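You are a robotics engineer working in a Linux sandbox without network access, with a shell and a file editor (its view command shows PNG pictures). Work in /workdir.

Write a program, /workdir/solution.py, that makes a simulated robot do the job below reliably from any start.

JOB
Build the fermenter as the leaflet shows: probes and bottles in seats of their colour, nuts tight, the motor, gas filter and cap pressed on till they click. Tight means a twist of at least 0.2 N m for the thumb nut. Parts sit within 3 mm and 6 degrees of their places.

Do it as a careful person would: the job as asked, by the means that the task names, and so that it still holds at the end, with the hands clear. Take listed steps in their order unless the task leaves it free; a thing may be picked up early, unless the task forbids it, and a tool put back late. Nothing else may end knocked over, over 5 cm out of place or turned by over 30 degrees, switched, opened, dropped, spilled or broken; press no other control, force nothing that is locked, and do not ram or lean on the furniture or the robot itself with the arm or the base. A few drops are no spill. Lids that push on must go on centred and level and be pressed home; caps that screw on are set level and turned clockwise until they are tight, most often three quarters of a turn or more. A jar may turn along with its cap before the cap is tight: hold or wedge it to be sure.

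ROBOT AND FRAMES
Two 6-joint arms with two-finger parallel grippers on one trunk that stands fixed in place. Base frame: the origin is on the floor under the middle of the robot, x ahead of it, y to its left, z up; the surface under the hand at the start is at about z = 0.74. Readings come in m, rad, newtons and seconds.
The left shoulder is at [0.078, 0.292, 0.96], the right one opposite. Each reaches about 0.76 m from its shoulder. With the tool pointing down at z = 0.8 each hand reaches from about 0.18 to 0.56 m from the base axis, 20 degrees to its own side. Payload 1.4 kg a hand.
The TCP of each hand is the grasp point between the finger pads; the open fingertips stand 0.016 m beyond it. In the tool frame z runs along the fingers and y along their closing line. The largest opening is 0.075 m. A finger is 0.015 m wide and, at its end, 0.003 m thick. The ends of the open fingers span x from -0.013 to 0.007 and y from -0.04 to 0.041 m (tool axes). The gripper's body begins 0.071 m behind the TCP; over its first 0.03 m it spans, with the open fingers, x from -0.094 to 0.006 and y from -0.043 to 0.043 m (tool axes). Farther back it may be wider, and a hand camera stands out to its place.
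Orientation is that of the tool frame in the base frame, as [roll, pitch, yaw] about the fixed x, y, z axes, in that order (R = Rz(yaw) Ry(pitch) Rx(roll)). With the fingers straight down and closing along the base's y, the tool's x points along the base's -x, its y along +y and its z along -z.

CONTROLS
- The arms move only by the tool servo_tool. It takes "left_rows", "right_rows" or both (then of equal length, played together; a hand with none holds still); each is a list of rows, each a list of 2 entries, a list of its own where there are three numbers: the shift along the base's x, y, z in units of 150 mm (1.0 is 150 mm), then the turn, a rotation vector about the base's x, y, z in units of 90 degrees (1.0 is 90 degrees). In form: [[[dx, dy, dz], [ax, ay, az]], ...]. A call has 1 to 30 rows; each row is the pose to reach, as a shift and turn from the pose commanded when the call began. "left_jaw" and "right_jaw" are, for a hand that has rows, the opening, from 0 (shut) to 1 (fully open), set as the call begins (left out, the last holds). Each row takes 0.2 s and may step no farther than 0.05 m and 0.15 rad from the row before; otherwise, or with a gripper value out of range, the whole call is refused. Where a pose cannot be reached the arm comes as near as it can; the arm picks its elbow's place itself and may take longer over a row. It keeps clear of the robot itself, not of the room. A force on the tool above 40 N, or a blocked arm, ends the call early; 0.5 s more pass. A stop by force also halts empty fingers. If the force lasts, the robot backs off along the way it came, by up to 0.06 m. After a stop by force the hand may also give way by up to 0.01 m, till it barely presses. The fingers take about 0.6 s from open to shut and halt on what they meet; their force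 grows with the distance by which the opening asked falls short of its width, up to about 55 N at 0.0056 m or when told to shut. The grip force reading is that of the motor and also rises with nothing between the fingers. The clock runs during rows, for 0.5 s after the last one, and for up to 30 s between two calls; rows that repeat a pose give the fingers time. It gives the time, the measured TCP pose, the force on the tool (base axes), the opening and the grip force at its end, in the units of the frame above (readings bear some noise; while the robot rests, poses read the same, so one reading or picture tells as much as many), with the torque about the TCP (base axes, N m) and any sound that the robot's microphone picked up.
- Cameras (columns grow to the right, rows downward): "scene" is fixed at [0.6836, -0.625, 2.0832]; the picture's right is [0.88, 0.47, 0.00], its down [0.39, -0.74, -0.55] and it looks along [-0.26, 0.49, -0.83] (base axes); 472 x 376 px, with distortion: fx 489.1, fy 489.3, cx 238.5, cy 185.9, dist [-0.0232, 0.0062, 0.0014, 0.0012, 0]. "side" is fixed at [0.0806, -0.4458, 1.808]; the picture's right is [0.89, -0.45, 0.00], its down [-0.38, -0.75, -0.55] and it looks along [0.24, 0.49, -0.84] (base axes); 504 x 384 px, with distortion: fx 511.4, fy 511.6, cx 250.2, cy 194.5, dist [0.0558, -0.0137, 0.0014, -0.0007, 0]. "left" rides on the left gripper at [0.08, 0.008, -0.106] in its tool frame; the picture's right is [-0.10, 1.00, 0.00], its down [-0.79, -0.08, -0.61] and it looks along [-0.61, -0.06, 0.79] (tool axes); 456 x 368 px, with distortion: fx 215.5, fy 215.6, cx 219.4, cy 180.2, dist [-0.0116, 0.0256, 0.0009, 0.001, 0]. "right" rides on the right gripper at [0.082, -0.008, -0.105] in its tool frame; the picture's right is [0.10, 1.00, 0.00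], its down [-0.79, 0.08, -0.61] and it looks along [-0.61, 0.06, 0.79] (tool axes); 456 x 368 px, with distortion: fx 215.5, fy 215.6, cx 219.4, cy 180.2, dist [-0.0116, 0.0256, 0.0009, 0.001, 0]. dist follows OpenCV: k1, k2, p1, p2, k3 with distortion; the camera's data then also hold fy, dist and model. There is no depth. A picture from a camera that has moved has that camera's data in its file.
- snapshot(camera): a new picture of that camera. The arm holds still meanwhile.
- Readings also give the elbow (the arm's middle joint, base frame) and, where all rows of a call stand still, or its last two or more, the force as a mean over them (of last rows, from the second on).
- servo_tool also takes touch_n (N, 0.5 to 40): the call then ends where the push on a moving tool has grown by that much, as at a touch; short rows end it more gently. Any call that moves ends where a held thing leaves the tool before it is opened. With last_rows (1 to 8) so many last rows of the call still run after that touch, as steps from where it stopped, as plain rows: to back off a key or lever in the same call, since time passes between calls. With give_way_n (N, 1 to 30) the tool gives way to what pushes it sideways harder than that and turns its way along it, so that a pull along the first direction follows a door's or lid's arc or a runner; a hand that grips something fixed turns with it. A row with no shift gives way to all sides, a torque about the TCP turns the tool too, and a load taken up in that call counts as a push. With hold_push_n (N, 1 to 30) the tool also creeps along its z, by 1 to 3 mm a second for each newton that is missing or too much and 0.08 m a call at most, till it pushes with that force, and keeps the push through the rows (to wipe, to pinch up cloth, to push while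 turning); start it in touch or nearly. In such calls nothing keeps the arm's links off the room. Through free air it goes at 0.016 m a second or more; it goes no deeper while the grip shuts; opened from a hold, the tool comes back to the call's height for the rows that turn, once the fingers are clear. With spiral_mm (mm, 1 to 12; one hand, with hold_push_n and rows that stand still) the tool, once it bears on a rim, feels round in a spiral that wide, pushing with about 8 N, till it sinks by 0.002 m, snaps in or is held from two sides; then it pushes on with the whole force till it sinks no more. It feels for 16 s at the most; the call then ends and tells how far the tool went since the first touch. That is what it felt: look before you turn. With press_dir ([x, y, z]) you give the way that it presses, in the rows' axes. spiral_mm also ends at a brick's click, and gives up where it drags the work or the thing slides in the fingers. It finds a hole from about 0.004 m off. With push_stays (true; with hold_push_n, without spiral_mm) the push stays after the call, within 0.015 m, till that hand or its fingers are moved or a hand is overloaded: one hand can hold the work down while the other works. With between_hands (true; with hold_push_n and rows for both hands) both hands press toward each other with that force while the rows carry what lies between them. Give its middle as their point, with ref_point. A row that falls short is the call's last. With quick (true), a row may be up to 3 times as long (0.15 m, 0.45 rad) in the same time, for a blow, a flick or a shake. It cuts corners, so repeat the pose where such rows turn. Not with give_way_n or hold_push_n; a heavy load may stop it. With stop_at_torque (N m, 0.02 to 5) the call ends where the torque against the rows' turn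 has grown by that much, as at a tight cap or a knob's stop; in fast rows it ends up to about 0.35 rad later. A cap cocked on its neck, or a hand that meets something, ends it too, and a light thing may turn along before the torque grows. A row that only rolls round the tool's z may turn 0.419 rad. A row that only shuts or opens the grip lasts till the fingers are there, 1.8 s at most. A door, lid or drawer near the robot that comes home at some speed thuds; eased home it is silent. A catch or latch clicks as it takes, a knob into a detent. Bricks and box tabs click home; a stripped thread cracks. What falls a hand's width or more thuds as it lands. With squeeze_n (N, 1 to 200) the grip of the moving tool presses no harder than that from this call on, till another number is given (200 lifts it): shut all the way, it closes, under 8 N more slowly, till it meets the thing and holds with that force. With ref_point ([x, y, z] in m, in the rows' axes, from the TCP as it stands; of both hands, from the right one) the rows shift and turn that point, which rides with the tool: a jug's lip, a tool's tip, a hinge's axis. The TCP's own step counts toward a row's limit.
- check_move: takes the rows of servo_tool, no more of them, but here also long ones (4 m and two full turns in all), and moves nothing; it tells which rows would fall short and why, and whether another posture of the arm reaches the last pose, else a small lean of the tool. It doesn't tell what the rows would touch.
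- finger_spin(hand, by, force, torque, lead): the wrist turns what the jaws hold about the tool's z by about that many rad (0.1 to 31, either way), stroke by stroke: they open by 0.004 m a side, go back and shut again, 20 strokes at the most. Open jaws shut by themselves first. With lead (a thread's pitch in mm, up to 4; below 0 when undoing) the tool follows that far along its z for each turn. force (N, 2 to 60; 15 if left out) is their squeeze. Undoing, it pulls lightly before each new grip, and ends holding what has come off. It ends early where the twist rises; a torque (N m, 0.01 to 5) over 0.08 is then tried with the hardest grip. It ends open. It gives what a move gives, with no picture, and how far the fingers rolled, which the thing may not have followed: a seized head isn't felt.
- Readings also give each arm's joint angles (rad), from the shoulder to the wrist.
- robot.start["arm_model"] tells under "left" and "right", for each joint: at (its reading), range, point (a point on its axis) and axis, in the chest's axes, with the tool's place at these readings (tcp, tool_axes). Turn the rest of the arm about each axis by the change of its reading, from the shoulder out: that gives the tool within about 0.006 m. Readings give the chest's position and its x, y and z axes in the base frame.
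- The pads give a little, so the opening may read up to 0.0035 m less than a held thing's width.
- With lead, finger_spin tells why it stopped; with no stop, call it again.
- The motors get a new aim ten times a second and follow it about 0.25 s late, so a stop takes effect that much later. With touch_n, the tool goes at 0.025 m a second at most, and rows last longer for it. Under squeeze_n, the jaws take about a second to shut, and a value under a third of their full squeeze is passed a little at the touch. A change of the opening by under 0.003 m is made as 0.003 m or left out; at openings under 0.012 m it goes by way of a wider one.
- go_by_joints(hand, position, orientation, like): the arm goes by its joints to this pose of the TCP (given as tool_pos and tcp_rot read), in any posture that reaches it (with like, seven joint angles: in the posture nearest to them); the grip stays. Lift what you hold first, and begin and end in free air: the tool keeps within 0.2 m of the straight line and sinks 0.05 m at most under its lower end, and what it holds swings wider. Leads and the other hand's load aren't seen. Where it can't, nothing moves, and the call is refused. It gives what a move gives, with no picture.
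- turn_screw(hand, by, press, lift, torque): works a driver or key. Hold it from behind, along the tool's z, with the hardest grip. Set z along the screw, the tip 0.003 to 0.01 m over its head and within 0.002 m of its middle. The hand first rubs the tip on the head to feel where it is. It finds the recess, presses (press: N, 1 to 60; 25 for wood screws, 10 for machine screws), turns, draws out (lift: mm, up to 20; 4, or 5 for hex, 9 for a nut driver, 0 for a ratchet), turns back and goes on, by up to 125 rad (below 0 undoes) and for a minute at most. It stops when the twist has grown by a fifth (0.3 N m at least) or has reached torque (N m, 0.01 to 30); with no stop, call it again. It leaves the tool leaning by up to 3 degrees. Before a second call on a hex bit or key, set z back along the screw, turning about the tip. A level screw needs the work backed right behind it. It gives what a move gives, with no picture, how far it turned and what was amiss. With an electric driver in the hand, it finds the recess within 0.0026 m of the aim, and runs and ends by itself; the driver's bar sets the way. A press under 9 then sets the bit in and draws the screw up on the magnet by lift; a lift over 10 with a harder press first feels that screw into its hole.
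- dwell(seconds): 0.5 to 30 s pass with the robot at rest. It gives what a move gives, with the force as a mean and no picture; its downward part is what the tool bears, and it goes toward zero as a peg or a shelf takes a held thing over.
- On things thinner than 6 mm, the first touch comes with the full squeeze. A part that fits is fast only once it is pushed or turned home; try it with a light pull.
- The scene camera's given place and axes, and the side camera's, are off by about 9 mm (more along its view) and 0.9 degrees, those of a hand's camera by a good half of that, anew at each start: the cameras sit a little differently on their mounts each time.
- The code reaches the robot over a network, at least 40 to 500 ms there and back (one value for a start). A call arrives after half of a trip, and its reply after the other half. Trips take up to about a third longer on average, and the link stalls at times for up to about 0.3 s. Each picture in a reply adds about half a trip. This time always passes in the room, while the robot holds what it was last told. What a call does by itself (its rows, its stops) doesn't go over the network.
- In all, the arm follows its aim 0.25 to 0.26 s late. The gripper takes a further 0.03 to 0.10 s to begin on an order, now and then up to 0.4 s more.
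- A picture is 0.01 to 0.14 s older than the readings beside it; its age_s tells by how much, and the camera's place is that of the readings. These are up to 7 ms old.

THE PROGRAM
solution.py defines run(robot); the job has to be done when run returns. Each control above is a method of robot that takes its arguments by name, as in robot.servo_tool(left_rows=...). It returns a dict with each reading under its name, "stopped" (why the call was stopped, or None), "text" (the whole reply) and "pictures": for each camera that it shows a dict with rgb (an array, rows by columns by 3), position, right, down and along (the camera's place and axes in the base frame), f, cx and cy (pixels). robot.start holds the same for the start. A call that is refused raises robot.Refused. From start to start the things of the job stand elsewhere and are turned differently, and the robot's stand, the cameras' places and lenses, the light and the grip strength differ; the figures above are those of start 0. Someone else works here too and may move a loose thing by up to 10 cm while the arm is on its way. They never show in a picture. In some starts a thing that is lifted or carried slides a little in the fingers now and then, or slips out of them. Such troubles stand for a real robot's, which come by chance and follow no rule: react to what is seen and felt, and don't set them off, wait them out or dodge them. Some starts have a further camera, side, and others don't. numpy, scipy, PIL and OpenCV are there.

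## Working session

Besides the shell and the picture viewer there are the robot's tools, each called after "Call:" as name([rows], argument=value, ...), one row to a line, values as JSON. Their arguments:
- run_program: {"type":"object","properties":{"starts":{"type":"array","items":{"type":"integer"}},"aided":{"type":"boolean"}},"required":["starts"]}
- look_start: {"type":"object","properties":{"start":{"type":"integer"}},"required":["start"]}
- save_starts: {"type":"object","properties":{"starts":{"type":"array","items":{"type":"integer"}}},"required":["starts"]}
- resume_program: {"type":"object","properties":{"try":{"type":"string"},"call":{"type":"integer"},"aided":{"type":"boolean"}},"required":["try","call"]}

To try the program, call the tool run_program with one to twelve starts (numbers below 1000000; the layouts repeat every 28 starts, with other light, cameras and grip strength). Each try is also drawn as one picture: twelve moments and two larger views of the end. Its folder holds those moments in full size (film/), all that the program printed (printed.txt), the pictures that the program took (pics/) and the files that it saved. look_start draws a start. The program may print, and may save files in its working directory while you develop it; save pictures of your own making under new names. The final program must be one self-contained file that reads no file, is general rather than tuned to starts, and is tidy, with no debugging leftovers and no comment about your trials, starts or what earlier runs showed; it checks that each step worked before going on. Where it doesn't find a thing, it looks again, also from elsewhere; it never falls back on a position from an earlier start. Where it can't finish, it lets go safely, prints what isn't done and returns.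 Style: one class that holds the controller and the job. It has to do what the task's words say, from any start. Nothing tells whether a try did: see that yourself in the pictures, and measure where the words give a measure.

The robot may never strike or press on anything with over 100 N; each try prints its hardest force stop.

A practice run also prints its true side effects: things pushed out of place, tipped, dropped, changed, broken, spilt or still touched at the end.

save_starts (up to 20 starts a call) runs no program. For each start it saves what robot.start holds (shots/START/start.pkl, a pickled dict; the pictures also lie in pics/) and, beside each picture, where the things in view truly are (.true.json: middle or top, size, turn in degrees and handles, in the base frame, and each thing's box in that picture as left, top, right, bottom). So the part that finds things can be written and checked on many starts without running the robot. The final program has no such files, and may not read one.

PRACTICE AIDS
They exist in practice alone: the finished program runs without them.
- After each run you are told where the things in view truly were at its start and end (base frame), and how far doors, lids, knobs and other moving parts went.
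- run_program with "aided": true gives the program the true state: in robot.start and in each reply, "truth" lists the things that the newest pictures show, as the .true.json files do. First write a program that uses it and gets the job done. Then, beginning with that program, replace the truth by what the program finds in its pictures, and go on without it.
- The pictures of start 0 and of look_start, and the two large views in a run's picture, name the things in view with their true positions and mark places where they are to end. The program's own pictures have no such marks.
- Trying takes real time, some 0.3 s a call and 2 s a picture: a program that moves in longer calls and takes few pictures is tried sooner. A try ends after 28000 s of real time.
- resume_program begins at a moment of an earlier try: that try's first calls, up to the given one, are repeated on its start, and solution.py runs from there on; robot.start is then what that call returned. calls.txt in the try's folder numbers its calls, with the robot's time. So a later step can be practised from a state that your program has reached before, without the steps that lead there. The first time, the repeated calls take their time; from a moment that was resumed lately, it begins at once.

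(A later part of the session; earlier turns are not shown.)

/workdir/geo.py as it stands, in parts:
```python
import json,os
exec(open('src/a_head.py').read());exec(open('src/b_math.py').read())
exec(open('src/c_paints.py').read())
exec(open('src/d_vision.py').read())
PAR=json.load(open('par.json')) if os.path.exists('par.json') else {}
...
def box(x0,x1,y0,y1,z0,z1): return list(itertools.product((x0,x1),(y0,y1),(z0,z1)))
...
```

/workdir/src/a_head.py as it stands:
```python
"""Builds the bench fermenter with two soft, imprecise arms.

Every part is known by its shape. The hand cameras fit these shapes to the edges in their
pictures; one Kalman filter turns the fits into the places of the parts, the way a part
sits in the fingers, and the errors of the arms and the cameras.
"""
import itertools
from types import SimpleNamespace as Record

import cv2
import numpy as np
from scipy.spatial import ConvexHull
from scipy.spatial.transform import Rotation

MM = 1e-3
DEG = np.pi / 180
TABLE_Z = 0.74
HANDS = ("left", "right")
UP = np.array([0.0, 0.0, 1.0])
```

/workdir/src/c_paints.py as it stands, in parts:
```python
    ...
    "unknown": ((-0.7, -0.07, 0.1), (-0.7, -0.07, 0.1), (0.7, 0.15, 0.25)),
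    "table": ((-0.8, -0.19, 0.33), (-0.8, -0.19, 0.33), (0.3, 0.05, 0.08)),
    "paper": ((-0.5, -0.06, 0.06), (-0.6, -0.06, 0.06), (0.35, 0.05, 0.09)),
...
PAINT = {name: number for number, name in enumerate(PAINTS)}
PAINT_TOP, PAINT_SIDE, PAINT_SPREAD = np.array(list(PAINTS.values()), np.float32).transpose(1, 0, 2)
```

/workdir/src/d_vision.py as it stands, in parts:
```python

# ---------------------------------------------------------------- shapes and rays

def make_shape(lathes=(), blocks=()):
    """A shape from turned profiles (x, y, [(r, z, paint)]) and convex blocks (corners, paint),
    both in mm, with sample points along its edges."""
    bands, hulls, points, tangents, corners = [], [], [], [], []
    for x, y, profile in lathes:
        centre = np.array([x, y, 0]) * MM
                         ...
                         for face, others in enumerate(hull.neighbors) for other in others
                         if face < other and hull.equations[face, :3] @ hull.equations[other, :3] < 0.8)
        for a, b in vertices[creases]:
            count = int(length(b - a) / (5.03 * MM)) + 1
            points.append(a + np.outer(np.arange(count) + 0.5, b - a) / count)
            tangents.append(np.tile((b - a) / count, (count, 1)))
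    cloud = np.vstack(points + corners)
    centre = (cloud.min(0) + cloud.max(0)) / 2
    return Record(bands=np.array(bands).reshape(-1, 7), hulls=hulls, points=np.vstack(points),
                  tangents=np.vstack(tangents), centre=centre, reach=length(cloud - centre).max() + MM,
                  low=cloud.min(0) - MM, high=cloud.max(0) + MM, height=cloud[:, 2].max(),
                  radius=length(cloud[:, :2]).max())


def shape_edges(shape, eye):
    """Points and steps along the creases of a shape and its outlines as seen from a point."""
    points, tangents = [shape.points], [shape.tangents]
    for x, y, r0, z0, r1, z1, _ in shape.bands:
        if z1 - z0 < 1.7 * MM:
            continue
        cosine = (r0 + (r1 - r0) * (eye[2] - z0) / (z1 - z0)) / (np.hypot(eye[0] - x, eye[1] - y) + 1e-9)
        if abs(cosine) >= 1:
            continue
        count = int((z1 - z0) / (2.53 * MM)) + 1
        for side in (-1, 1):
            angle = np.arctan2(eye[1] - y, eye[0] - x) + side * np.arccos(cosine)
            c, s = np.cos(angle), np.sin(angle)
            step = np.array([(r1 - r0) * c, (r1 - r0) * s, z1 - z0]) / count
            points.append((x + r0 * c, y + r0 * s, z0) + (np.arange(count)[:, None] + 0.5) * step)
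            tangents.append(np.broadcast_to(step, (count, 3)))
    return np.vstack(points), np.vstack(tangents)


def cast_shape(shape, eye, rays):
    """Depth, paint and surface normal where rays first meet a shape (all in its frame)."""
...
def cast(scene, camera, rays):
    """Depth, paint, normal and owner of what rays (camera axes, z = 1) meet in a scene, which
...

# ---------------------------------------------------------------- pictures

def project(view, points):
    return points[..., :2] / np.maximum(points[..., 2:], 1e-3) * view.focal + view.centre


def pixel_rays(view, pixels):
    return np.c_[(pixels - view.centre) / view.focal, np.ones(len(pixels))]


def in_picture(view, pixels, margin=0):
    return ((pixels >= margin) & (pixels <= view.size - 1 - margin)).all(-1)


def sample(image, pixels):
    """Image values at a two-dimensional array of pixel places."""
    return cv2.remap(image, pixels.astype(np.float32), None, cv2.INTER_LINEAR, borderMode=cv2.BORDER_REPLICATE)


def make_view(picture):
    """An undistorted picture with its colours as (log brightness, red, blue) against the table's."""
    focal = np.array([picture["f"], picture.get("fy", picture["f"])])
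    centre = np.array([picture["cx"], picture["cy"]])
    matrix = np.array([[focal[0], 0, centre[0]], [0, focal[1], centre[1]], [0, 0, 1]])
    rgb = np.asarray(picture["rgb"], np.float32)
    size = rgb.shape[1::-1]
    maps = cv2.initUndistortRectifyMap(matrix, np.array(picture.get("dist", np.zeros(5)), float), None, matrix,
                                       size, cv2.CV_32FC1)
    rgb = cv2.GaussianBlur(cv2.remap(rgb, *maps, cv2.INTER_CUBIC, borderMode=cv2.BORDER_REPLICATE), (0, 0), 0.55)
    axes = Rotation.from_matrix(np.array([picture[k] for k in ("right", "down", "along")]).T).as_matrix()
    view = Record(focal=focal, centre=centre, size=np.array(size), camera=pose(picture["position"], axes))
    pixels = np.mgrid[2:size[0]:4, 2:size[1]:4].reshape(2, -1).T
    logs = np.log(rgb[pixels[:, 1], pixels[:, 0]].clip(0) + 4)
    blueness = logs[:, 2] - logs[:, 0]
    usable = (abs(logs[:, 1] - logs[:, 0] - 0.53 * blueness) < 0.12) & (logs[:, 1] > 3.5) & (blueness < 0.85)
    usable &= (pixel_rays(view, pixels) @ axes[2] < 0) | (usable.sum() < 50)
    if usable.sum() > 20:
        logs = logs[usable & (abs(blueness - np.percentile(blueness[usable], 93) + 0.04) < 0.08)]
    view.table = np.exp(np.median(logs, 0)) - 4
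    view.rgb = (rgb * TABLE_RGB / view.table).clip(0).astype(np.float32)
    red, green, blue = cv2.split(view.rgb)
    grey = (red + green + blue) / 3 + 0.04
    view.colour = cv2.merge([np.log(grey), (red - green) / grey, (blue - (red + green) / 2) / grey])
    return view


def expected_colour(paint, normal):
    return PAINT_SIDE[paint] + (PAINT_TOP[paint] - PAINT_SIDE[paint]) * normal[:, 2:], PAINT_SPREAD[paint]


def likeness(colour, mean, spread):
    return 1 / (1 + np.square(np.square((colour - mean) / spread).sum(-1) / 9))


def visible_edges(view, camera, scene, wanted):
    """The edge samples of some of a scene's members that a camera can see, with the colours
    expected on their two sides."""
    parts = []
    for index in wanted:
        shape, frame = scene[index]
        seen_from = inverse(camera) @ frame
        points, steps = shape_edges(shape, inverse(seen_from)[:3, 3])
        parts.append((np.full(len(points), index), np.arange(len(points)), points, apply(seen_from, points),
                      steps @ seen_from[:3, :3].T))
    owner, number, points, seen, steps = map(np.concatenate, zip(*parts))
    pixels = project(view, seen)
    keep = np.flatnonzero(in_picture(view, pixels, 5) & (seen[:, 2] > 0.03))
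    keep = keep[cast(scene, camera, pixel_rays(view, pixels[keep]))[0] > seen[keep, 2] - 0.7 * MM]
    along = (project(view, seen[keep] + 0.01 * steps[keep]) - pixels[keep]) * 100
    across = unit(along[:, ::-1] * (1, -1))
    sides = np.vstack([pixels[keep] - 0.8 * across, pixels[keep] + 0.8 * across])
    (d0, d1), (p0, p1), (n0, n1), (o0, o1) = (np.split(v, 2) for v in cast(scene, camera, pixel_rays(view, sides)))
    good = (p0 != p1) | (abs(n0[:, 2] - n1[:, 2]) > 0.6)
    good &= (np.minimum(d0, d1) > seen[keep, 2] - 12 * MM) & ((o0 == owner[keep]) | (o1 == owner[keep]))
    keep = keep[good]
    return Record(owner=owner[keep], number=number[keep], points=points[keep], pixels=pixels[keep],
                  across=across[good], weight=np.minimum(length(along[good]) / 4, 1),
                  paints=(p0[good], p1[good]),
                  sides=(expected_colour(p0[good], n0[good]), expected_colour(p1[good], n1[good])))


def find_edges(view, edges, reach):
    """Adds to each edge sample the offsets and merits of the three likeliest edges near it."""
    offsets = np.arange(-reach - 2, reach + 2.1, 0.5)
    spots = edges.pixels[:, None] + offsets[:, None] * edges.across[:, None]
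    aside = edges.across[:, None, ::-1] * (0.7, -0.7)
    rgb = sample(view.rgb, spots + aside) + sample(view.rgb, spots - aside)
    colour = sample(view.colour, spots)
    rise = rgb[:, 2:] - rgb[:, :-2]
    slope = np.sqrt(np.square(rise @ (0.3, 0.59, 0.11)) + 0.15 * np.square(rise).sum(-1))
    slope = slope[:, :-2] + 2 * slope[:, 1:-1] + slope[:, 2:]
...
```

View /workdir/v/a.png

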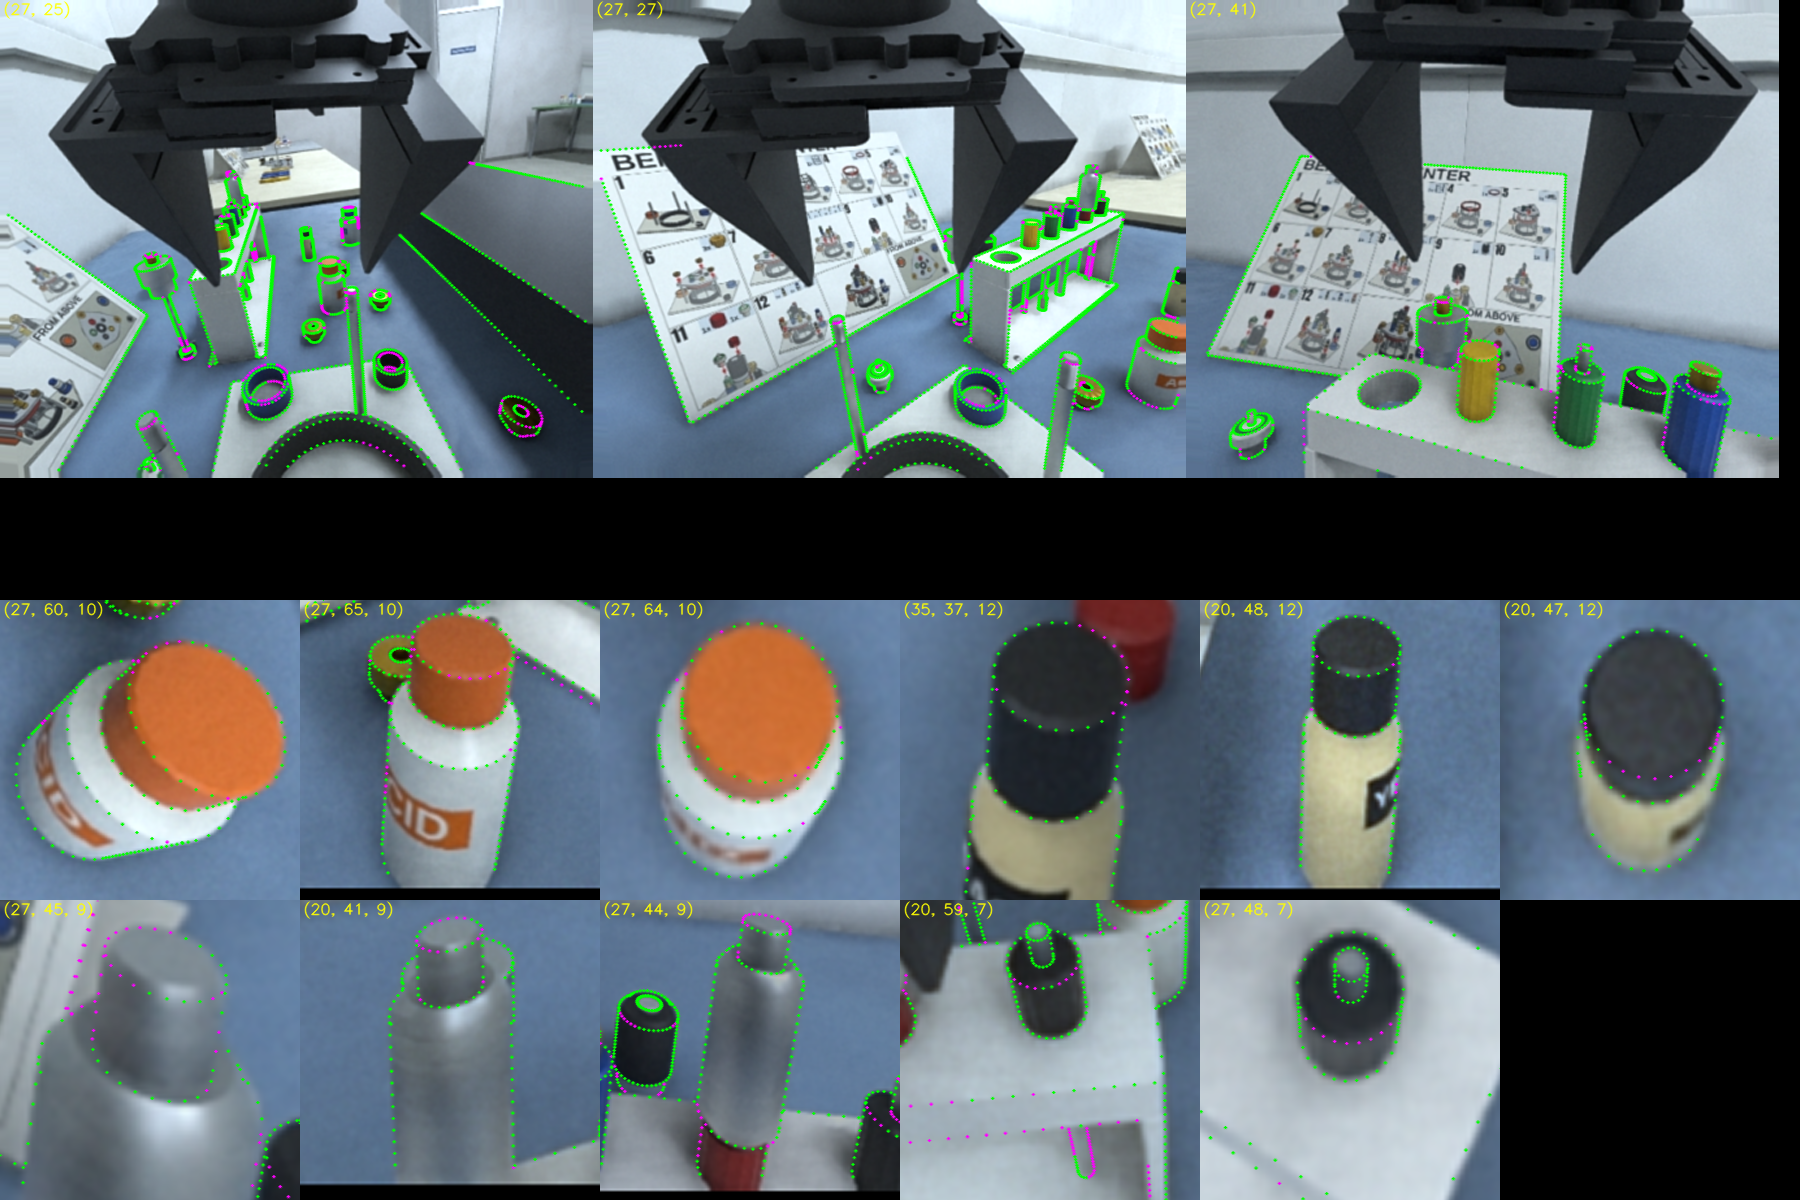

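```bash
cd /workdir; mkdir -p old; cp -r src old/src; sed -i "s#open('src/#open('old/src/#g" geo.py
cat > src/b_math.py <<'E'


# ---------------------------------------------------------------- poses (4x4, singly or stacked)

def length(vectors):
    return np.sqrt(np.square(vectors).sum(-1))


def unit(vectors):
    return vectors / np.maximum(length(vectors), 1e-12)[..., None]


def wrap(angle):
    return (angle + np.pi) % (2 * np.pi) - np.pi


def polar(radius, degrees):
    return radius * np.cos(degrees * DEG), radius * np.sin(degrees * DEG)


def skew(v):
    return np.array([[0, -v[2], v[1]], [v[2], 0, -v[0]], [-v[1], v[0], 0]], float)


def pose(position=(0, 0, 0), turn=(0, 0, 0)):
    """A pose from a position and a rotation vector or matrix."""
    result = np.eye(4)
    result[:3, :3] = turn if np.ndim(turn) == 2 else cv2.Rodrigues(np.array(turn, float))[0]
    result[:3, 3] = position
    return result


def hinge(axis, angles, point=(0, 0, 0)):
    """The moves that turn about an axis through a point."""
    across = np.zeros((4, 4))
    across[:3, :3] = skew(axis)
    across[:3, 3] = -skew(axis) @ point
    angles = np.asarray(angles)[..., None, None]
    return np.eye(4) + np.sin(angles) * across + (1 - np.cos(angles)) * (across @ across)


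def apply(frame, points):
    """Many points in one frame, or one point in many."""
    return np.asarray(points, float) @ frame[..., :3, :3].swapaxes(-1, -2) + frame[..., :3, 3]


def raised(frame, height):
    return pose(UP * height) @ frame


def rotation_vector(frame):
    return Rotation.from_matrix(frame[..., :3, :3]).as_rotvec()


def adjoint(frame):
    """Carries a small move (shift, turn) from a frame's own axes to those it is given in."""
    turn = frame[:3, :3]
    return np.block([[turn, skew(frame[:3, 3]) @ turn], [np.zeros((3, 3)), turn]])


def swing(axis, start, end):
    """The angle about an axis from one direction to another."""
    return np.arctan2(np.cross(start, end) @ axis, (start * end).sum(-1) - (start @ axis) * (end @ axis))


def doubt(shift, turn, frame=None):
    """The covariance of a pose that is unsure by so many mm and mrad about a frame within it."""
    spread = np.diag(np.r_[np.ones(3) * shift, np.ones(3) * turn] * 1e-3)
    if frame is not None:
        spread = adjoint(frame) @ spread
    return spread @ spread.T


# ---------------------------------------------------------------- arm geometry

JOINTS = [0, 1, 3, 4, 5, 6]
SHOULDER, ELBOW, WRIST = 1, 2, [3, 4, 5]
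STIFFNESS = np.array([80.0, 80.0, 80.0, 10.0, 10.0, 10.0])
FRICTION_LAG = np.array([0.004, 0.018, 0.012, 0.014, 0.013, 0.011])
BACKLASH = np.array([0.0016, 0.0, 0.0, 0.0006, 0.0014, 0.001])
SAG = np.array([0.0, -0.028, 0.004, -0.082, -0.138, 0.0])
HAND_MIDDLE = (-0.044, 0.0, -0.12)


def make_chain(model, chest):
    points = np.array(model["point"])[JOINTS] + chest
    axes = unit(np.array(model["axis"])[JOINTS])
    at, (low, high) = np.array(model["at"])[JOINTS], np.array(model["range"])[JOINTS].T
    tool = pose(np.add(model["tcp"], chest), Rotation.from_matrix(np.transpose(model["tool_axes"])).as_matrix())
    wrist = points[5] + axes[5] * ((points[4] - points[5]) @ axes[5])
    bend = swing(axes[1], points[2] - points[1], points[3] - points[2])
    low[ELBOW] = at[ELBOW] - bend + 0.3
    return Record(points=points, axes=axes, at=at, low=low + 0.01, high=high - 0.01, tool=tool, wrist=wrist, bend=bend)


def link_moves(chain, joints):
    turns = (hinge(chain.axes[k], joints[..., k] - chain.at[k], chain.points[k]) for k in range(6))
    return list(itertools.accumulate(turns, np.matmul))


def forward(chain, joints):
    return link_moves(chain, joints)[-1] @ chain.tool


def joint_rates(chain, joints, point):
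    """For each joint, how a turn of it shifts a point of the tool and turns the tool."""
    moves = link_moves(chain, joints)
    spot = apply(moves[-1] @ chain.tool, point)
    axes = np.stack([move[..., :3, :3] @ axis for move, axis in zip(moves, chain.axes)], -2)
    levers = np.stack([spot - apply(move, centre) for move, centre in zip(moves, chain.points)], -2)
    return np.concatenate([np.cross(axes, levers), axes], -1)


def backward(chain, tools):
    """The joint angles for tool poses. Out of reach, the elbow comes out straight."""
    def solve(tools):
        points, axes = chain.points, chain.axes
        move = tools @ inverse(chain.tool)
        waist = swing(axes[0], chain.wrist - points[0], apply(move, chain.wrist) - points[0])
        move = hinge(axes[0], -waist, points[0]) @ move
        pitch = swing(axes[1], axes[5], move[..., :3, :3] @ axes[5])
        reach = apply(move, chain.wrist) + apply(hinge(axes[1], pitch), points[3] - chain.wrist) - points[1]
        move = hinge(axes[1], -pitch) @ move
        lean = swing(axes[4], axes[5], move[..., :3, :3] @ axes[5])
        roll = swing(axes[5], axes[4], (hinge(axes[4], -lean) @ move)[..., :3, :3] @ axes[4])
        upper, fore = length(points[2] - points[1]), length(points[3] - points[2])
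        bend = np.arccos(np.clip((length(reach) ** 2 - upper ** 2 - fore ** 2) / (2 * upper * fore), -1, 1))
        lift = swing(axes[1], points[2] - points[1], reach)
        lift = lift - np.arctan2(fore * np.sin(bend), upper + fore * np.cos(bend))
        bend = bend - chain.bend
        return wrap(chain.at + np.stack([waist, lift, bend, pitch - lift - bend, lean, roll], -1))

    rough = solve(tools)
    return rough + np.clip(rough - solve(forward(chain, rough)), -0.01, 0.01)


def joint_room(chain, joints):
    return np.minimum(joints - chain.low, chain.high - joints).min(-1)
E
sed -i 's/^import numpy as np$/import numpy as np\nfrom numpy.linalg import inv as inverse/' src/a_head.py
python - <<'E'
s=open('old/src/d_vision.py').read()
s=s[:s.index("def expected_colour")]
s=s.replace("""    return Record(bands=np.array(bands).reshape(-1, 7), hulls=hulls, points=np.vstack(points),
                  tangents=np.vstack(tangents), centre=centre, reach=length(cloud - centre).max() + MM,
                  low=cloud.min(0) - MM, high=cloud.max(0) + MM, height=cloud[:, 2].max(),
                  radius=length(cloud[:, :2]).max())""","""    return Record(bands=np.array(bands).reshape(-1, 7), hulls=hulls, points=np.vstack(points),
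                  tangents=np.vstack(tangents), centre=centre, reach=length(cloud - centre).max(),
                  low=cloud.min(0) - MM, high=cloud.max(0) + MM, height=cloud[:, 2].max())""")
s=s.replace("""def shape_edges(""",'''def box(x0, x1, y0, y1, z0, z1):
    return list(itertools.product((x0, x1), (y0, y1), (z0, z1)))


def tube(inner, outer, foot, top, paint, at=(0, 0)):
    corners = (inner, foot), (outer, foot), (outer, top), (inner, top), (inner, foot)
    return *at, [(r, z, paint) for r, z in corners]


def disc(radius, height, paint, at=(0, 0)):
    return *at, [(radius, height + 0.05, paint), (0, height + 0.05, paint)]


def stack(*levels, at=(0, 0), foot=0):
    """A solid profile from levels of (radius or a cone's two radii, top, paint)."""
    profile = [(0, foot, levels[0][2])]
    for radii, top, paint in levels:
        lower, upper = np.broadcast_to(radii, 2)
        radius, height, below = profile[-1]
        if lower != radius:
            profile.append((lower, height, paint if lower > radius else below))
        profile.append((upper, top, paint))
    return *at, profile + [(0, *profile[-1][1:])]


def shape_edges(''')
s=s.replace('''

# ---------------------------------------------------------------- pictures
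''','''

def top_view(shape, frame):
    """The map cells that a shape covers, with its height and paint in each."""
    corners = apply(frame, box(*np.c_[shape.low, shape.high].ravel()))
    (x0, y0), (x1, y1) = map_cells(corners.min(0)), map_cells(corners.max(0))
    cells = np.mgrid[x0:x1 + 1, y0:y1 + 1].reshape(2, -1).T
    eye = frame[:3, 3] + 30 * UP
    rays = np.c_[(cells * CELL + MAP_CORNER - eye[:2]) / 30, -np.ones(len(cells))]
    with np.errstate(all="ignore"):
        depth, paint, _ = cast_shape(shape, apply(inverse(frame), eye), rays @ frame[:3, :3])
    hit = np.isfinite(depth)
    return cells[hit], eye[2] - depth[hit], paint[hit]


def map_cells(points):
    return np.clip(((points[..., :2] - MAP_CORNER) / CELL + 0.5).astype(int), 0, np.subtract(MAP_SIZE, 1))


def heights_at(relief, points):
    cells = map_cells(points)
    return relief[cells[..., 0], cells[..., 1]]


# ---------------------------------------------------------------- pictures
''')
s=s.replace("# ---------------------------------------------------------------- shapes and rays\n","""# ---------------------------------------------------------------- shapes and rays

CELL = 2 * MM
MAP_CORNER = np.array([-0.1, -0.8])
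MAP_SIZE = (520, 880)

""")
s=s.replace("view.table = np.exp","table = np.exp").replace("/ view.table","/ table")
s+='''def likeness(colour, mean, spread):
    return 1 / (1 + np.square(np.square((colour - mean) / spread).sum(-1) / 9))


def visible_edges(view, shape, frame, others):
    """The edge samples of a shape that show in a view, with the colours expected on their two
    sides and the rates at which a small move of the shape shifts them across the picture."""
    scene = [(shape, frame)] + others
    relative = inverse(view.camera) @ frame
    points, steps = shape_edges(shape, inverse(relative)[:3, 3])
    seen = apply(relative, points)
    pixels = project(view, seen)
    keep = np.flatnonzero(in_picture(view, pixels, 5) & (seen[:, 2] > 0.03))
    keep = keep[cast(scene, view.camera, pixel_rays(view, pixels[keep]))[0] > seen[keep, 2] - 0.7 * MM]
    along = (project(view, apply(relative, points[keep] + 0.01 * steps[keep])) - pixels[keep]) * 100
    across = unit(along[:, ::-1] * (1, -1))
    beside = pixel_rays(view, np.vstack([pixels[keep] - 0.8 * across, pixels[keep] + 0.8 * across]))
    depth, paint, normal, owner = (np.stack(np.split(both, 2)) for both in cast(scene, view.camera, beside))
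    good = (paint[0] != paint[1]) | (abs(normal[0, :, 2] - normal[1, :, 2]) > 0.6)
    good &= (depth.min(0) > seen[keep, 2] - 12 * MM) & (np.choose(depth.argmin(0), owner) == 0)
    good &= (paint != PAINT["void"]).all(0)
    keep, across, paint = keep[good], across[good], paint[:, good]
    colours = PAINT_SIDE[paint] + (PAINT_TOP[paint] - PAINT_SIDE[paint]) * normal[:, good, 2:]
    spreads = PAINT_SPREAD[paint]
    contrast = length((colours[1] - colours[0]) / np.hypot(*spreads))
    scaled = across * view.focal / seen[keep, 2:]
    gradient = np.c_[scaled, -(scaled * seen[keep, :2]).sum(1) / seen[keep, 2]] @ relative[:3, :3]
    return Record(pixels=pixels[keep], across=across, colours=colours, spreads=spreads,
                  weight=np.minimum(length(along[good]) / 4, 1) * np.clip(contrast / 2.5, 0.3, 1),
                  rates=np.c_[gradient, np.cross(points[keep], gradient)])


def find_edges(view, edges, reach):
    """For each edge sample, the offsets and merits of the three likeliest edges within reach."""
    offsets = np.arange(-reach - 2, reach + 2.1, 0.5)
    spots = edges.pixels[:, None] + offsets[:, None] * edges.across[:, None]
    aside = edges.across[:, None, ::-1] * (0.7, -0.7)
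    rgb = sample(view.rgb, spots + aside) + sample(view.rgb, spots - aside)
    colour = sample(view.colour, spots)
    brightest = colour[:, 2 * reach - 2:2 * reach + 11, 0].max(1)
    shade = min(np.median(brightest - edges.colours[..., 0].max(0)), 0)
    rise = rgb[:, 2:] - rgb[:, :-2]
    slope = np.sqrt(np.square(rise @ (0.3, 0.59, 0.11)) + 0.15 * np.square(rise).sum(-1))
    slope = slope[:, :-2] + 2 * slope[:, 1:-1] + slope[:, 2:]
    before, here, after = slope[:, 1:-3], slope[:, 2:-2], slope[:, 3:-1]
    peak = (here > before) & (here >= after)
    place = offsets[4:-4] + 0.25 * peak * (after - before) / np.maximum(2 * here - before - after, 1e-9)
    means, spreads = edges.colours[:, :, None] + (0.7 * shade, 0, 0), edges.spreads[:, :, None]
    step = means[1] - means[0]
    axis = step / np.square(spreads).sum(0)
    contrast = ((colour[:, 7:-1] - colour[:, 1:-7]) * axis).sum(-1) / ((step * axis).sum(-1) + 1e-6)
    match = 0.15 + likeness(colour[:, :-8], means[0], spreads[0])
    match *= 0.15 + likeness(colour[:, 8:], means[1], spreads[1])
    sharp = here / (rgb[:, 4:-4].mean(-1) + 0.3)
    merit = peak * np.clip(contrast * 2, 0, 1) * np.minimum(match, 1) * np.clip((sharp - 0.04) / 0.12, 0, 1)
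    best = np.argsort(-merit * np.exp(-0.5 * (offsets[4:-4] / reach) ** 2), 1)[:, :3]
    return np.take_along_axis(place, best, 1), np.take_along_axis(merit, best, 1)


def likeliest_move(edges, offsets, merits, spread):
    """The move of a shape, out of a shrinking cloud of random ones, that meets the most edges."""
    random = np.random.default_rng(0)
    some = random.permutation(len(offsets))[:200]
    rates, offsets, merits = edges.rates[some], offsets[some].T, (merits * edges.weight[:, None])[some].T
    values, vectors = np.linalg.eigh(spread)
    root = vectors * np.sqrt(values.clip(0))
    mean, cloud = np.zeros(6), np.eye(6)
    for count in (600, 250, 250, 150, 150, 150):
        draws = random.multivariate_normal(mean, cloud, count)
        shifts = draws @ (rates @ root).T
        tolerance = 0.8 + 0.4 * shifts.std(0).mean()
        scores = (merits / (1 + ((offsets - shifts[:, None]) / tolerance) ** 2)).max(1).sum(1)
        best = draws[np.argsort(0.004 * np.square(draws).sum(1) - scores / edges.weight[some].sum())[:15]]
        mean, cloud = best.mean(0), 1.3 * np.cov(best.T) + 0.05 * cloud
    return root @ best[0]


def fit_shape(view, shape, frame, spread, others):
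    """Fits a shape, whose pose is unsure by a covariance, to a view. Gives what the view says about
    the move (information, pull), how much edge should show (evidence) and the share that does."""
    move, unsure = np.zeros(6), spread
    for _ in range(4):
        edges = visible_edges(view, shape, frame @ pose(move[:3], move[3:]), others)
        if edges.weight.sum() < 3:
            return Record(evidence=0.0, support=0.0)
        rates, rows = edges.rates, np.arange(len(edges.rates))
        blur = np.sqrt(np.percentile((rates @ unsure * rates).sum(1), 90))
        offsets, merits = find_edges(view, edges, int(np.clip(2.5 * blur + 2, 3, 32)))
        step = likeliest_move(edges, offsets, merits, unsure) if blur > 1.5 else np.zeros(6)
        for tolerance in np.array([1.8, 1.2, 0.9, 0.9]) * max(1, blur / 5):
            chances = merits * np.exp(-0.5 * ((offsets - (rates @ step)[:, None]) / tolerance) ** 2)
            trust = chances.max(1) * edges.weight
            weighted = rates.T * trust / (0.6 * tolerance) ** 2
            information, pull = weighted @ rates, weighted @ (offsets[rows, chances.argmax(1)] + rates @ move)
            step = np.linalg.solve(np.eye(6) + spread @ information, spread @ pull) - move
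        move, unsure = move + step, unsure * 0.12
        if blur < 5 and abs(rates @ step).max() < 2:
            break
    return Record(move=move, information=information, pull=pull, evidence=edges.weight.sum(),
                  support=trust.sum() / edges.weight.sum(), shift=np.sqrt(np.mean((rates @ move) ** 2)))


def likely_places(views, shape, attitude, headings, count):
    """The poses on the table at which a shape's paints, seen from above, best match some views."""
    middle = np.array(MAP_SIZE) // 2
    cells, heights, paints = top_view(shape, pose((*(middle * CELL + MAP_CORNER), TABLE_Z)) @ attitude)
    covered = np.zeros(MAP_SIZE, np.uint8)
    covered[tuple(cells.T)] = 1
    around = np.argwhere(cv2.dilate(covered, np.ones((13, 13))) > cv2.dilate(covered, np.ones((7, 7))))
    keys = paints * 1000 + (heights / max(6 * MM, np.ptp(heights) / 5)).astype(int)
    groups = sorted((keys == key for key in np.unique(keys)), key=np.sum)[-7:]
    layers = [(cells[group], np.median(heights[group]), paints[group][0], group.sum() ** 0.3) for group in groups]
    layers.append((around, TABLE_Z, PAINT["table"], 0.4 * sum(layer[3] for layer in layers)))
    window = map_cells(np.array(WORK_AREA))
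    (x0, y0), (x1, y1) = window
    scores = np.zeros((len(headings), x1 - x0, y1 - y0), np.float32)
    for spots, height, paint, weight in layers:
        spots = np.random.default_rng(0).permutation(spots)[:40] - middle
        plan = np.pad(paint_plan(views, paint, height) * np.float32(weight / len(spots)), 60)
        for score, heading in zip(scores, headings):
            for dx, dy in np.rint(spots @ hinge(UP, heading)[:2, :2].T).astype(int) + 60:
                score += plan[x0 + dx:x1 + dx, y0 + dy:y1 + dy]
    best, places = scores.max(0), []
    for _ in range(count):
        x, y = np.unravel_index(best.argmax(), best.shape)
        spot = (window[0] + (x, y)) * CELL + MAP_CORNER
        places.append(pose((*spot, TABLE_Z), UP * headings[scores[:, x, y].argmax()]) @ attitude)
        cv2.circle(best, (int(y), int(x)), 6, -9.0, -1)
    return places


def paint_plan(views, paint, height):
    """A map of how well the views agree that there is a paint at a height."""
    total = np.zeros((*MAP_SIZE, 2), np.float32)
    for view in views:
        colour = 0.7 * PAINT_TOP[paint] + 0.3 * PAINT_SIDE[paint]
        votes = likeness(view.colour, colour, PAINT_SPREAD[paint] * np.float32((1.5, 0.9, 0.9))) - 0.4
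        plane = np.array([[0, CELL, MAP_CORNER[0]], [CELL, 0, MAP_CORNER[1]], [0, 0, height], [0, 0, 1]])
        warp = view.matrix @ (inverse(view.camera) @ plane)[:3]
        total += cv2.warpPerspective(cv2.merge([votes * view.open, view.open]), warp, MAP_SIZE[::-1],
                                     flags=cv2.INTER_LINEAR | cv2.WARP_INVERSE_MAP)
    return total[..., 0] / (total[..., 1] + 0.3)


def open_table(view, scene):
    """A weight for each pixel: how closely it shows a part of the table with nothing known on it."""
    grid = np.mgrid[1.5:view.size[0]:4, 1.5:view.size[1]:4]
    rays = pixel_rays(view, grid.reshape(2, -1).T)
    depth, _, _, owner = cast(scene, view.camera, rays)
    weight = ((owner < 0) * np.clip((0.75 - depth) / 0.4, 0, 1)).reshape(grid.shape[1:]).T
    return cv2.resize(cv2.erode(weight.astype(np.float32), np.ones((2, 2))), tuple(view.size))
'''
s=s.replace("view = Record(focal=focal, centre=centre, size=np.array(size), camera=pose(picture[\"position\"], axes))","view = Record(focal=focal, centre=centre, matrix=matrix, size=np.array(size),\n                  camera=pose(picture[\"position\"], axes))")
s=s.replace("MAP_SIZE = (520, 880)\n","MAP_SIZE = (520, 880)\nWORK_AREA = (0.15, -0.66), (0.78, 0.84)\n")
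open('src/d_vision.py','w').write(s)
s=open('src/c_paints.py').read()
s=s.replace('''    "table":''','''    "void": ((-1.0, -0.1, 0.2), (-1.0, -0.1, 0.2), (0.7, 0.15, 0.25)),\n    "table":''')
open('src/c_paints.py','w').write(s)
E
cat > src/e_parts.py <<'E'


# ---------------------------------------------------------------- the hand

FULL_OPENING = 75 * MM
PINCH = np.array([-2.5, 0, 4]) * MM
MARGINS = np.array([0, 2, 4, 8, 16, 28]) * MM


def pointing(heading, tilt):
    """The attitude of a tool that leans from straight down toward a heading, its camera behind."""
    return hinge(UP, heading) @ hinge((0, 1, 0), np.pi - np.asarray(tilt))


def finger_shape(opening):
    tip = [(6, 0, 14.7), (6, 2.5, 14.7), (-3.3, 0, 16), (-3.3, 2, 16)]
    middle = [(6, 0, -12), (6, 7.3, -12), (-11.2, 0, 9.9), (-11.2, 2.5, 9.9)]
    root = [(6, 0, -50.6), (6, 23.4, -50.6), (-58.8, 0, -60), (-58.8, 22, -60), (6, 0, -60), (6, 23, -60)]
    return make_shape(blocks=[(np.add(corners, (0, opening / MM / 2, 0)) * (1, side, 1), "robot")
                              for corners in (tip + middle, middle + root) for side in (-1, 1)])


def palm_shape(opening):
    inner, outer = opening / MM / 2 - 1, opening / MM / 2 + 25
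    return make_shape(blocks=[(box(-94, 7, -48, 48, -100, -52), "void"), (box(-30, 7, inner, outer, -62, -44), "void"),
                              (box(-30, 7, -outer, -inner, -62, -44), "void")])


def hand_points(opening):
    """Points on the fingers, palm, wrist and camera, each with the share of a margin that it
    should keep above what lies under it."""
    points = []
    for z in (16, 13, 10, 5, 0, -6, -12, -18, -25, -31, -38, -44, -56):
        back = np.interp(z, (-44, -38, -25, -12, 0, 10, 16), (-94, -68, -43, -29, -18, -11, -3))
        thickness = np.interp(z, (-50, -12, 16), (23.5, 7.3, 2.3))
        xs = np.linspace(back, 6 if z < 16 else 2, int((6 - back) / 9) + 2)
        points += [(x, side * (opening / MM / 2 + y), z) for x in xs for y in (0, thickness) for side in (-1, 1)]
    points += itertools.product((-94, -60, -27, 6), (-46, -23, 0, 23, 46), (-54, -85))
    points += [(*np.add(polar(40, a), (-44, 0)), z) for a in range(0, 360, 45) for z in range(-120, -281, -32)]
    points += itertools.product((73, 88, 103), (-20, 0, 20), (-101, -133))
    points += [(x, 0, -114) for x in range(10, 70, 12)]
    points = np.array(points, float) * MM
    return points, np.clip((5 * MM - points[:, 2]) / (50 * MM), 0, 1)


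def crowding(reliefs, tools, points, shares):
    """For each tool pose, how many of the margins around the things its points break."""
    spots = points @ tools[:, :3, :3].swapaxes(1, 2) + tools[:, None, :3, 3]
    return (spots[..., 2:] < heights_at(reliefs, spots) + shares[:, None] * MARGINS).any(1).sum(1)


# ---------------------------------------------------------------- the parts (mm, degrees, newtons)

POSTS = [polar(77.9, angle) for angle in (0, 110, -110)]
PORTS = {paint: polar(36, 72 * k) for k, paint in enumerate(("red", "green", "blue", "yellow", "black"))}
SEATS = {"orange": (55.3, 110), "blue": (55.3, -110), "black": (-65.8, -112.8)}
RACK_FROM_BASE = (100.25, -248.35, 0)
RACK_HOLES = {"yellow probe": 0, "green tube": -45, "blue probe": -90, "condenser": -135, "black tube": -180}
WIDE_HOLE = 45
DECK, RACK_TOP, HEAD_TOP, PORT_TOP, BOSS_TOP, POST_TOP = 14.3, 120.3, 10.8, 22, 30, 148.3


def bottle_shape(paint):
    return make_shape([stack((18, 52.5, "white"), ((18, 11.2), 60.5, "white"), (13.5, 76, paint))])


SHAPES = {
    "robot": make_shape([stack((48, 250, "robot"), at=(60, y), foot=119) for y in (-300, 300)],
                        [(box(-85, 163, -450, 450, 55, 119), "robot")]),
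    "leaflet": make_shape(blocks=[([(x, y, z) for x, z in ((0, 5.5), (2, 4), (150.6, 265.5), (152.6, 264))
                                    for y in (-210, 210)], "paper")]),
    "base": make_shape([tube(60.4, 65.7, DECK, 41, "black"), tube(11.2, 15.4, DECK, 34.2, "black", SEATS["black"])]
                       + [tube(18.5, 22.3, DECK, 34.1, paint, SEATS[paint]) for paint in ("orange", "blue")]
                       + [stack((3.9, POST_TOP, "steel"), at=post, foot=DECK) for post in POSTS],
                       [(box(-87.5, 97.3, -135.2, 134.6, 5.3, DECK), "white")]),
    "rack": make_shape([disc(14.6, RACK_TOP, "steel", (0, WIDE_HOLE))],
                       [(box(-24, 24, -206.8, 72.8, 100.3, RACK_TOP), "white"),
                        (box(-24, 24, -206.8, -201.6, 3.7, 100.3), "white"),
                        (box(-24, 24, 67.6, 72.8, 3.7, 100.3), "white"), (box(-34, 34, -206.8, 72.8, 0, 3.7), "white")]),
    "vessel": make_shape([tube(53.6, 58.1, 96.9, 105, "glass")]),
    "cage": make_shape([tube(43.1, 49.6, 1.5, 2.5, "steel"), tube(43.1, 49.6, 86, 87.6, "steel")]),
    "ring": make_shape([(0, 0, [(59, 0, "red"), (62.8, 0, "red"), (62.8, 16, "red"), (51.9, 16, "red"),
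                                (51.9, 10, "maroon"), (59, 10, "maroon"), (59, 0, "maroon")])]),
    "head": make_shape([tube(14.35, 18.85, HEAD_TOP, BOSS_TOP, "steel"), disc(14.35, HEAD_TOP, "void")]
                       + [tube(5.4, 10.35, HEAD_TOP, PORT_TOP, paint, at) for paint, at in PORTS.items()]
                       + [disc(5.4, HEAD_TOP, "void", at) for at in PORTS.values()]
                       + [disc(4.8, HEAD_TOP, "hole", post) for post in POSTS],
                       [([(*np.add(at, polar(radius, angle)), z) for z in (0, HEAD_TOP)
                          for at, radius, step in [((0, 0), 63.9, 10)] + [(post, 13.2, 20) for post in POSTS]
                          for angle in range(0, 360, step)], "steel")]),
    "nut": make_shape([(0, 0, [(r, z, "gold") for r, z in ((4.7, 0), (8.5, 0), (8.5, 8.5), (13.2, 8.5), (13.2, 19),
                                                           (4.7, 19), (4.7, 0))])]),
    "stirrer": make_shape([stack((8.2, 8.6, "steel"), (3, 96.5, "steel"), (13.6, 112.4, "steel"), (17.9, 134, "steel"),
                                 (5.7, 144, "gold"))]),
    "yellow probe": make_shape([stack((2.4, 90.5, "steel"), (8.8, 120, "yellow"))]),
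    "blue probe": make_shape([stack((4.9, 100.5, "glass"), (8.8, 131.6, "blue"), (4.7, 140, "gold"))]),
    "black tube": make_shape([stack((3, 108.4, "steel"), (8.8, 131.5, "black"), (2.6, 142, "steel"))]),
    "green tube": make_shape([stack((4.6, 17, "steel"), (3, 106.4, "steel"), (8.8, 135.7, "green"),
                                    (2.8, 146, "steel"))]),
    "condenser": make_shape([stack((4.6, 24.3, "steel"), (8.8, 43.4, "red"), (11, 86.4, "steel"),
                                   ((11, 8.9), 89.4, "steel"), (5.9, 100, "steel"))]),
    "motor": make_shape([stack((16, 12.3, "steel"), (19.6, 51.3, "black"), ((19.6, 13.9), 56.8, "black"),
                               (7.9, 57, "steel"))]),
    "cap": make_shape([stack((11.85, 17.2, "red"))]),
    "filter": make_shape([(0, 0, [(0, 0, "white"), (7.8, 0, "white"), (7.8, 14, "white"), (13, 14, "white"),
                                  (13, 20.5, "white"), (11.1, 24.4, "white"), (7, 24.4, "green"),
                                  (2.1, 24.4, "white"), (2.1, 35, "white"), (0, 35, "white")])]),
    "acid bottle": bottle_shape("orange"),
    "alkali bottle": bottle_shape("blue"),
    "vial": make_shape([stack((10.9, 42, "beige"), ((10.9, 7.5), 48.7, "beige"), (9.3, 64, "black"))]),
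}


def step(name, parent, seat, gates, pinch, width, wall=0, tilts=(-20, 50), weight=0.2, push=4, lies=None):
    """One step of the leaflet.

    seat: where the part's foot ends, in the frame of its parent.
    gates: the narrow places on the way there, as (height on the part, height on the parent).
    pinch, width, wall: the height, thickness and distance from the axis of what the fingers take.
    tilts: how far the hand may lean against the part's axis.
    lies: the height of the foot and the slope of the axis when the part lies on its side.
    """
    return Record(name=name, parent=parent, seat=np.array(seat) * MM, gates=np.array(gates) * MM, pinch=pinch * MM,
                  width=width * MM, wall=wall * MM, tilts=tilts, weight=weight, push=push, lies=lies)


def probe_step(name, paint, collar, pinch, width=17.6):
    return step(name, "head", (*PORTS[paint], PORT_TOP - collar), [(0, PORT_TOP)], pinch, width, tilts=(-20, 40))


LEAFLET = [
    step("vessel", "base", (0, 0, DECK), [(0, 41)], 98, 4.5, wall=55.9, tilts=(-10, 40), weight=1.5),
    step("cage", "vessel", (0, 0, 4), [(0, 105)], 93, 7, wall=46.8, tilts=(-10, 45), weight=0.5),
    step("ring", "vessel", (0, 0, 95), [(0, 105)], 17, 11, wall=57.4, tilts=(-10, 35)),
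    step("head", "base", (0, 0, 125), [(0, POST_TOP)], 30, 37.7, tilts=(0, 35), weight=2.5),
    *[step("nut", "base", (*post, 136), [(0, POST_TOP)], 18, 27) for post in POSTS],
    step("stirrer", "head", (0, 0, BOSS_TOP - 112.4), [(0, BOSS_TOP), (96.5, BOSS_TOP)], 129, 36, tilts=(-20, 40),
         weight=0.8),
    probe_step("green tube", "green", 106.4, 125),
    probe_step("black tube", "black", 108.4, 125),
    probe_step("blue probe", "blue", 100.5, 120),
    probe_step("yellow probe", "yellow", 90.5, 109),
    step("motor", "stirrer", (0, 0, 134), [(0, 144)], 42, 39.5, weight=1.0, push=28),
    probe_step("condenser", "red", 24.3, 78, width=22),
    step("cap", "condenser", (0, 0, 89.4), [(0, 100)], 16, 23.7, push=28),
    step("filter", "green tube", (0, 0, 135.7), [(0, 146)], 21, 26, push=28),
    step("acid bottle", "base", (*SEATS["orange"], DECK), [(0, 34.1)], 74, 27, weight=0.5, lies=(18, 0)),
    step("alkali bottle", "base", (*SEATS["blue"], DECK), [(0, 34.1)], 74, 27, weight=0.5, lies=(18, 0)),
    step("vial", "base", (*SEATS["black"], DECK), [(0, 34.1)], 62, 18.6, lies=(11, 0)),
]


def grips(part, lying):
    """The poses of the tool in a part's frame in which it can be held, and the drawback of each."""
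    tilts = np.arange(-90, 91, 5) if lying else np.arange(part.tilts[0], part.tilts[1] + 1, 5)
    sides = (-part.wall, part.wall) if part.wall else (0,)
    headings = range(0, 360, 18) if part.name == "head" else (0,)
    choices = list(itertools.product(tilts, sides, headings))
    tools = [pose((0, side, part.pinch)) @ pointing(heading * DEG, tilt * DEG) @ pose(-PINCH)
             for tilt, side, heading in choices]
    return np.array(tools), np.minimum(np.square((np.array(choices)[:, 0] - 8) / 18), 5)
E
```

```text
(no output)
```

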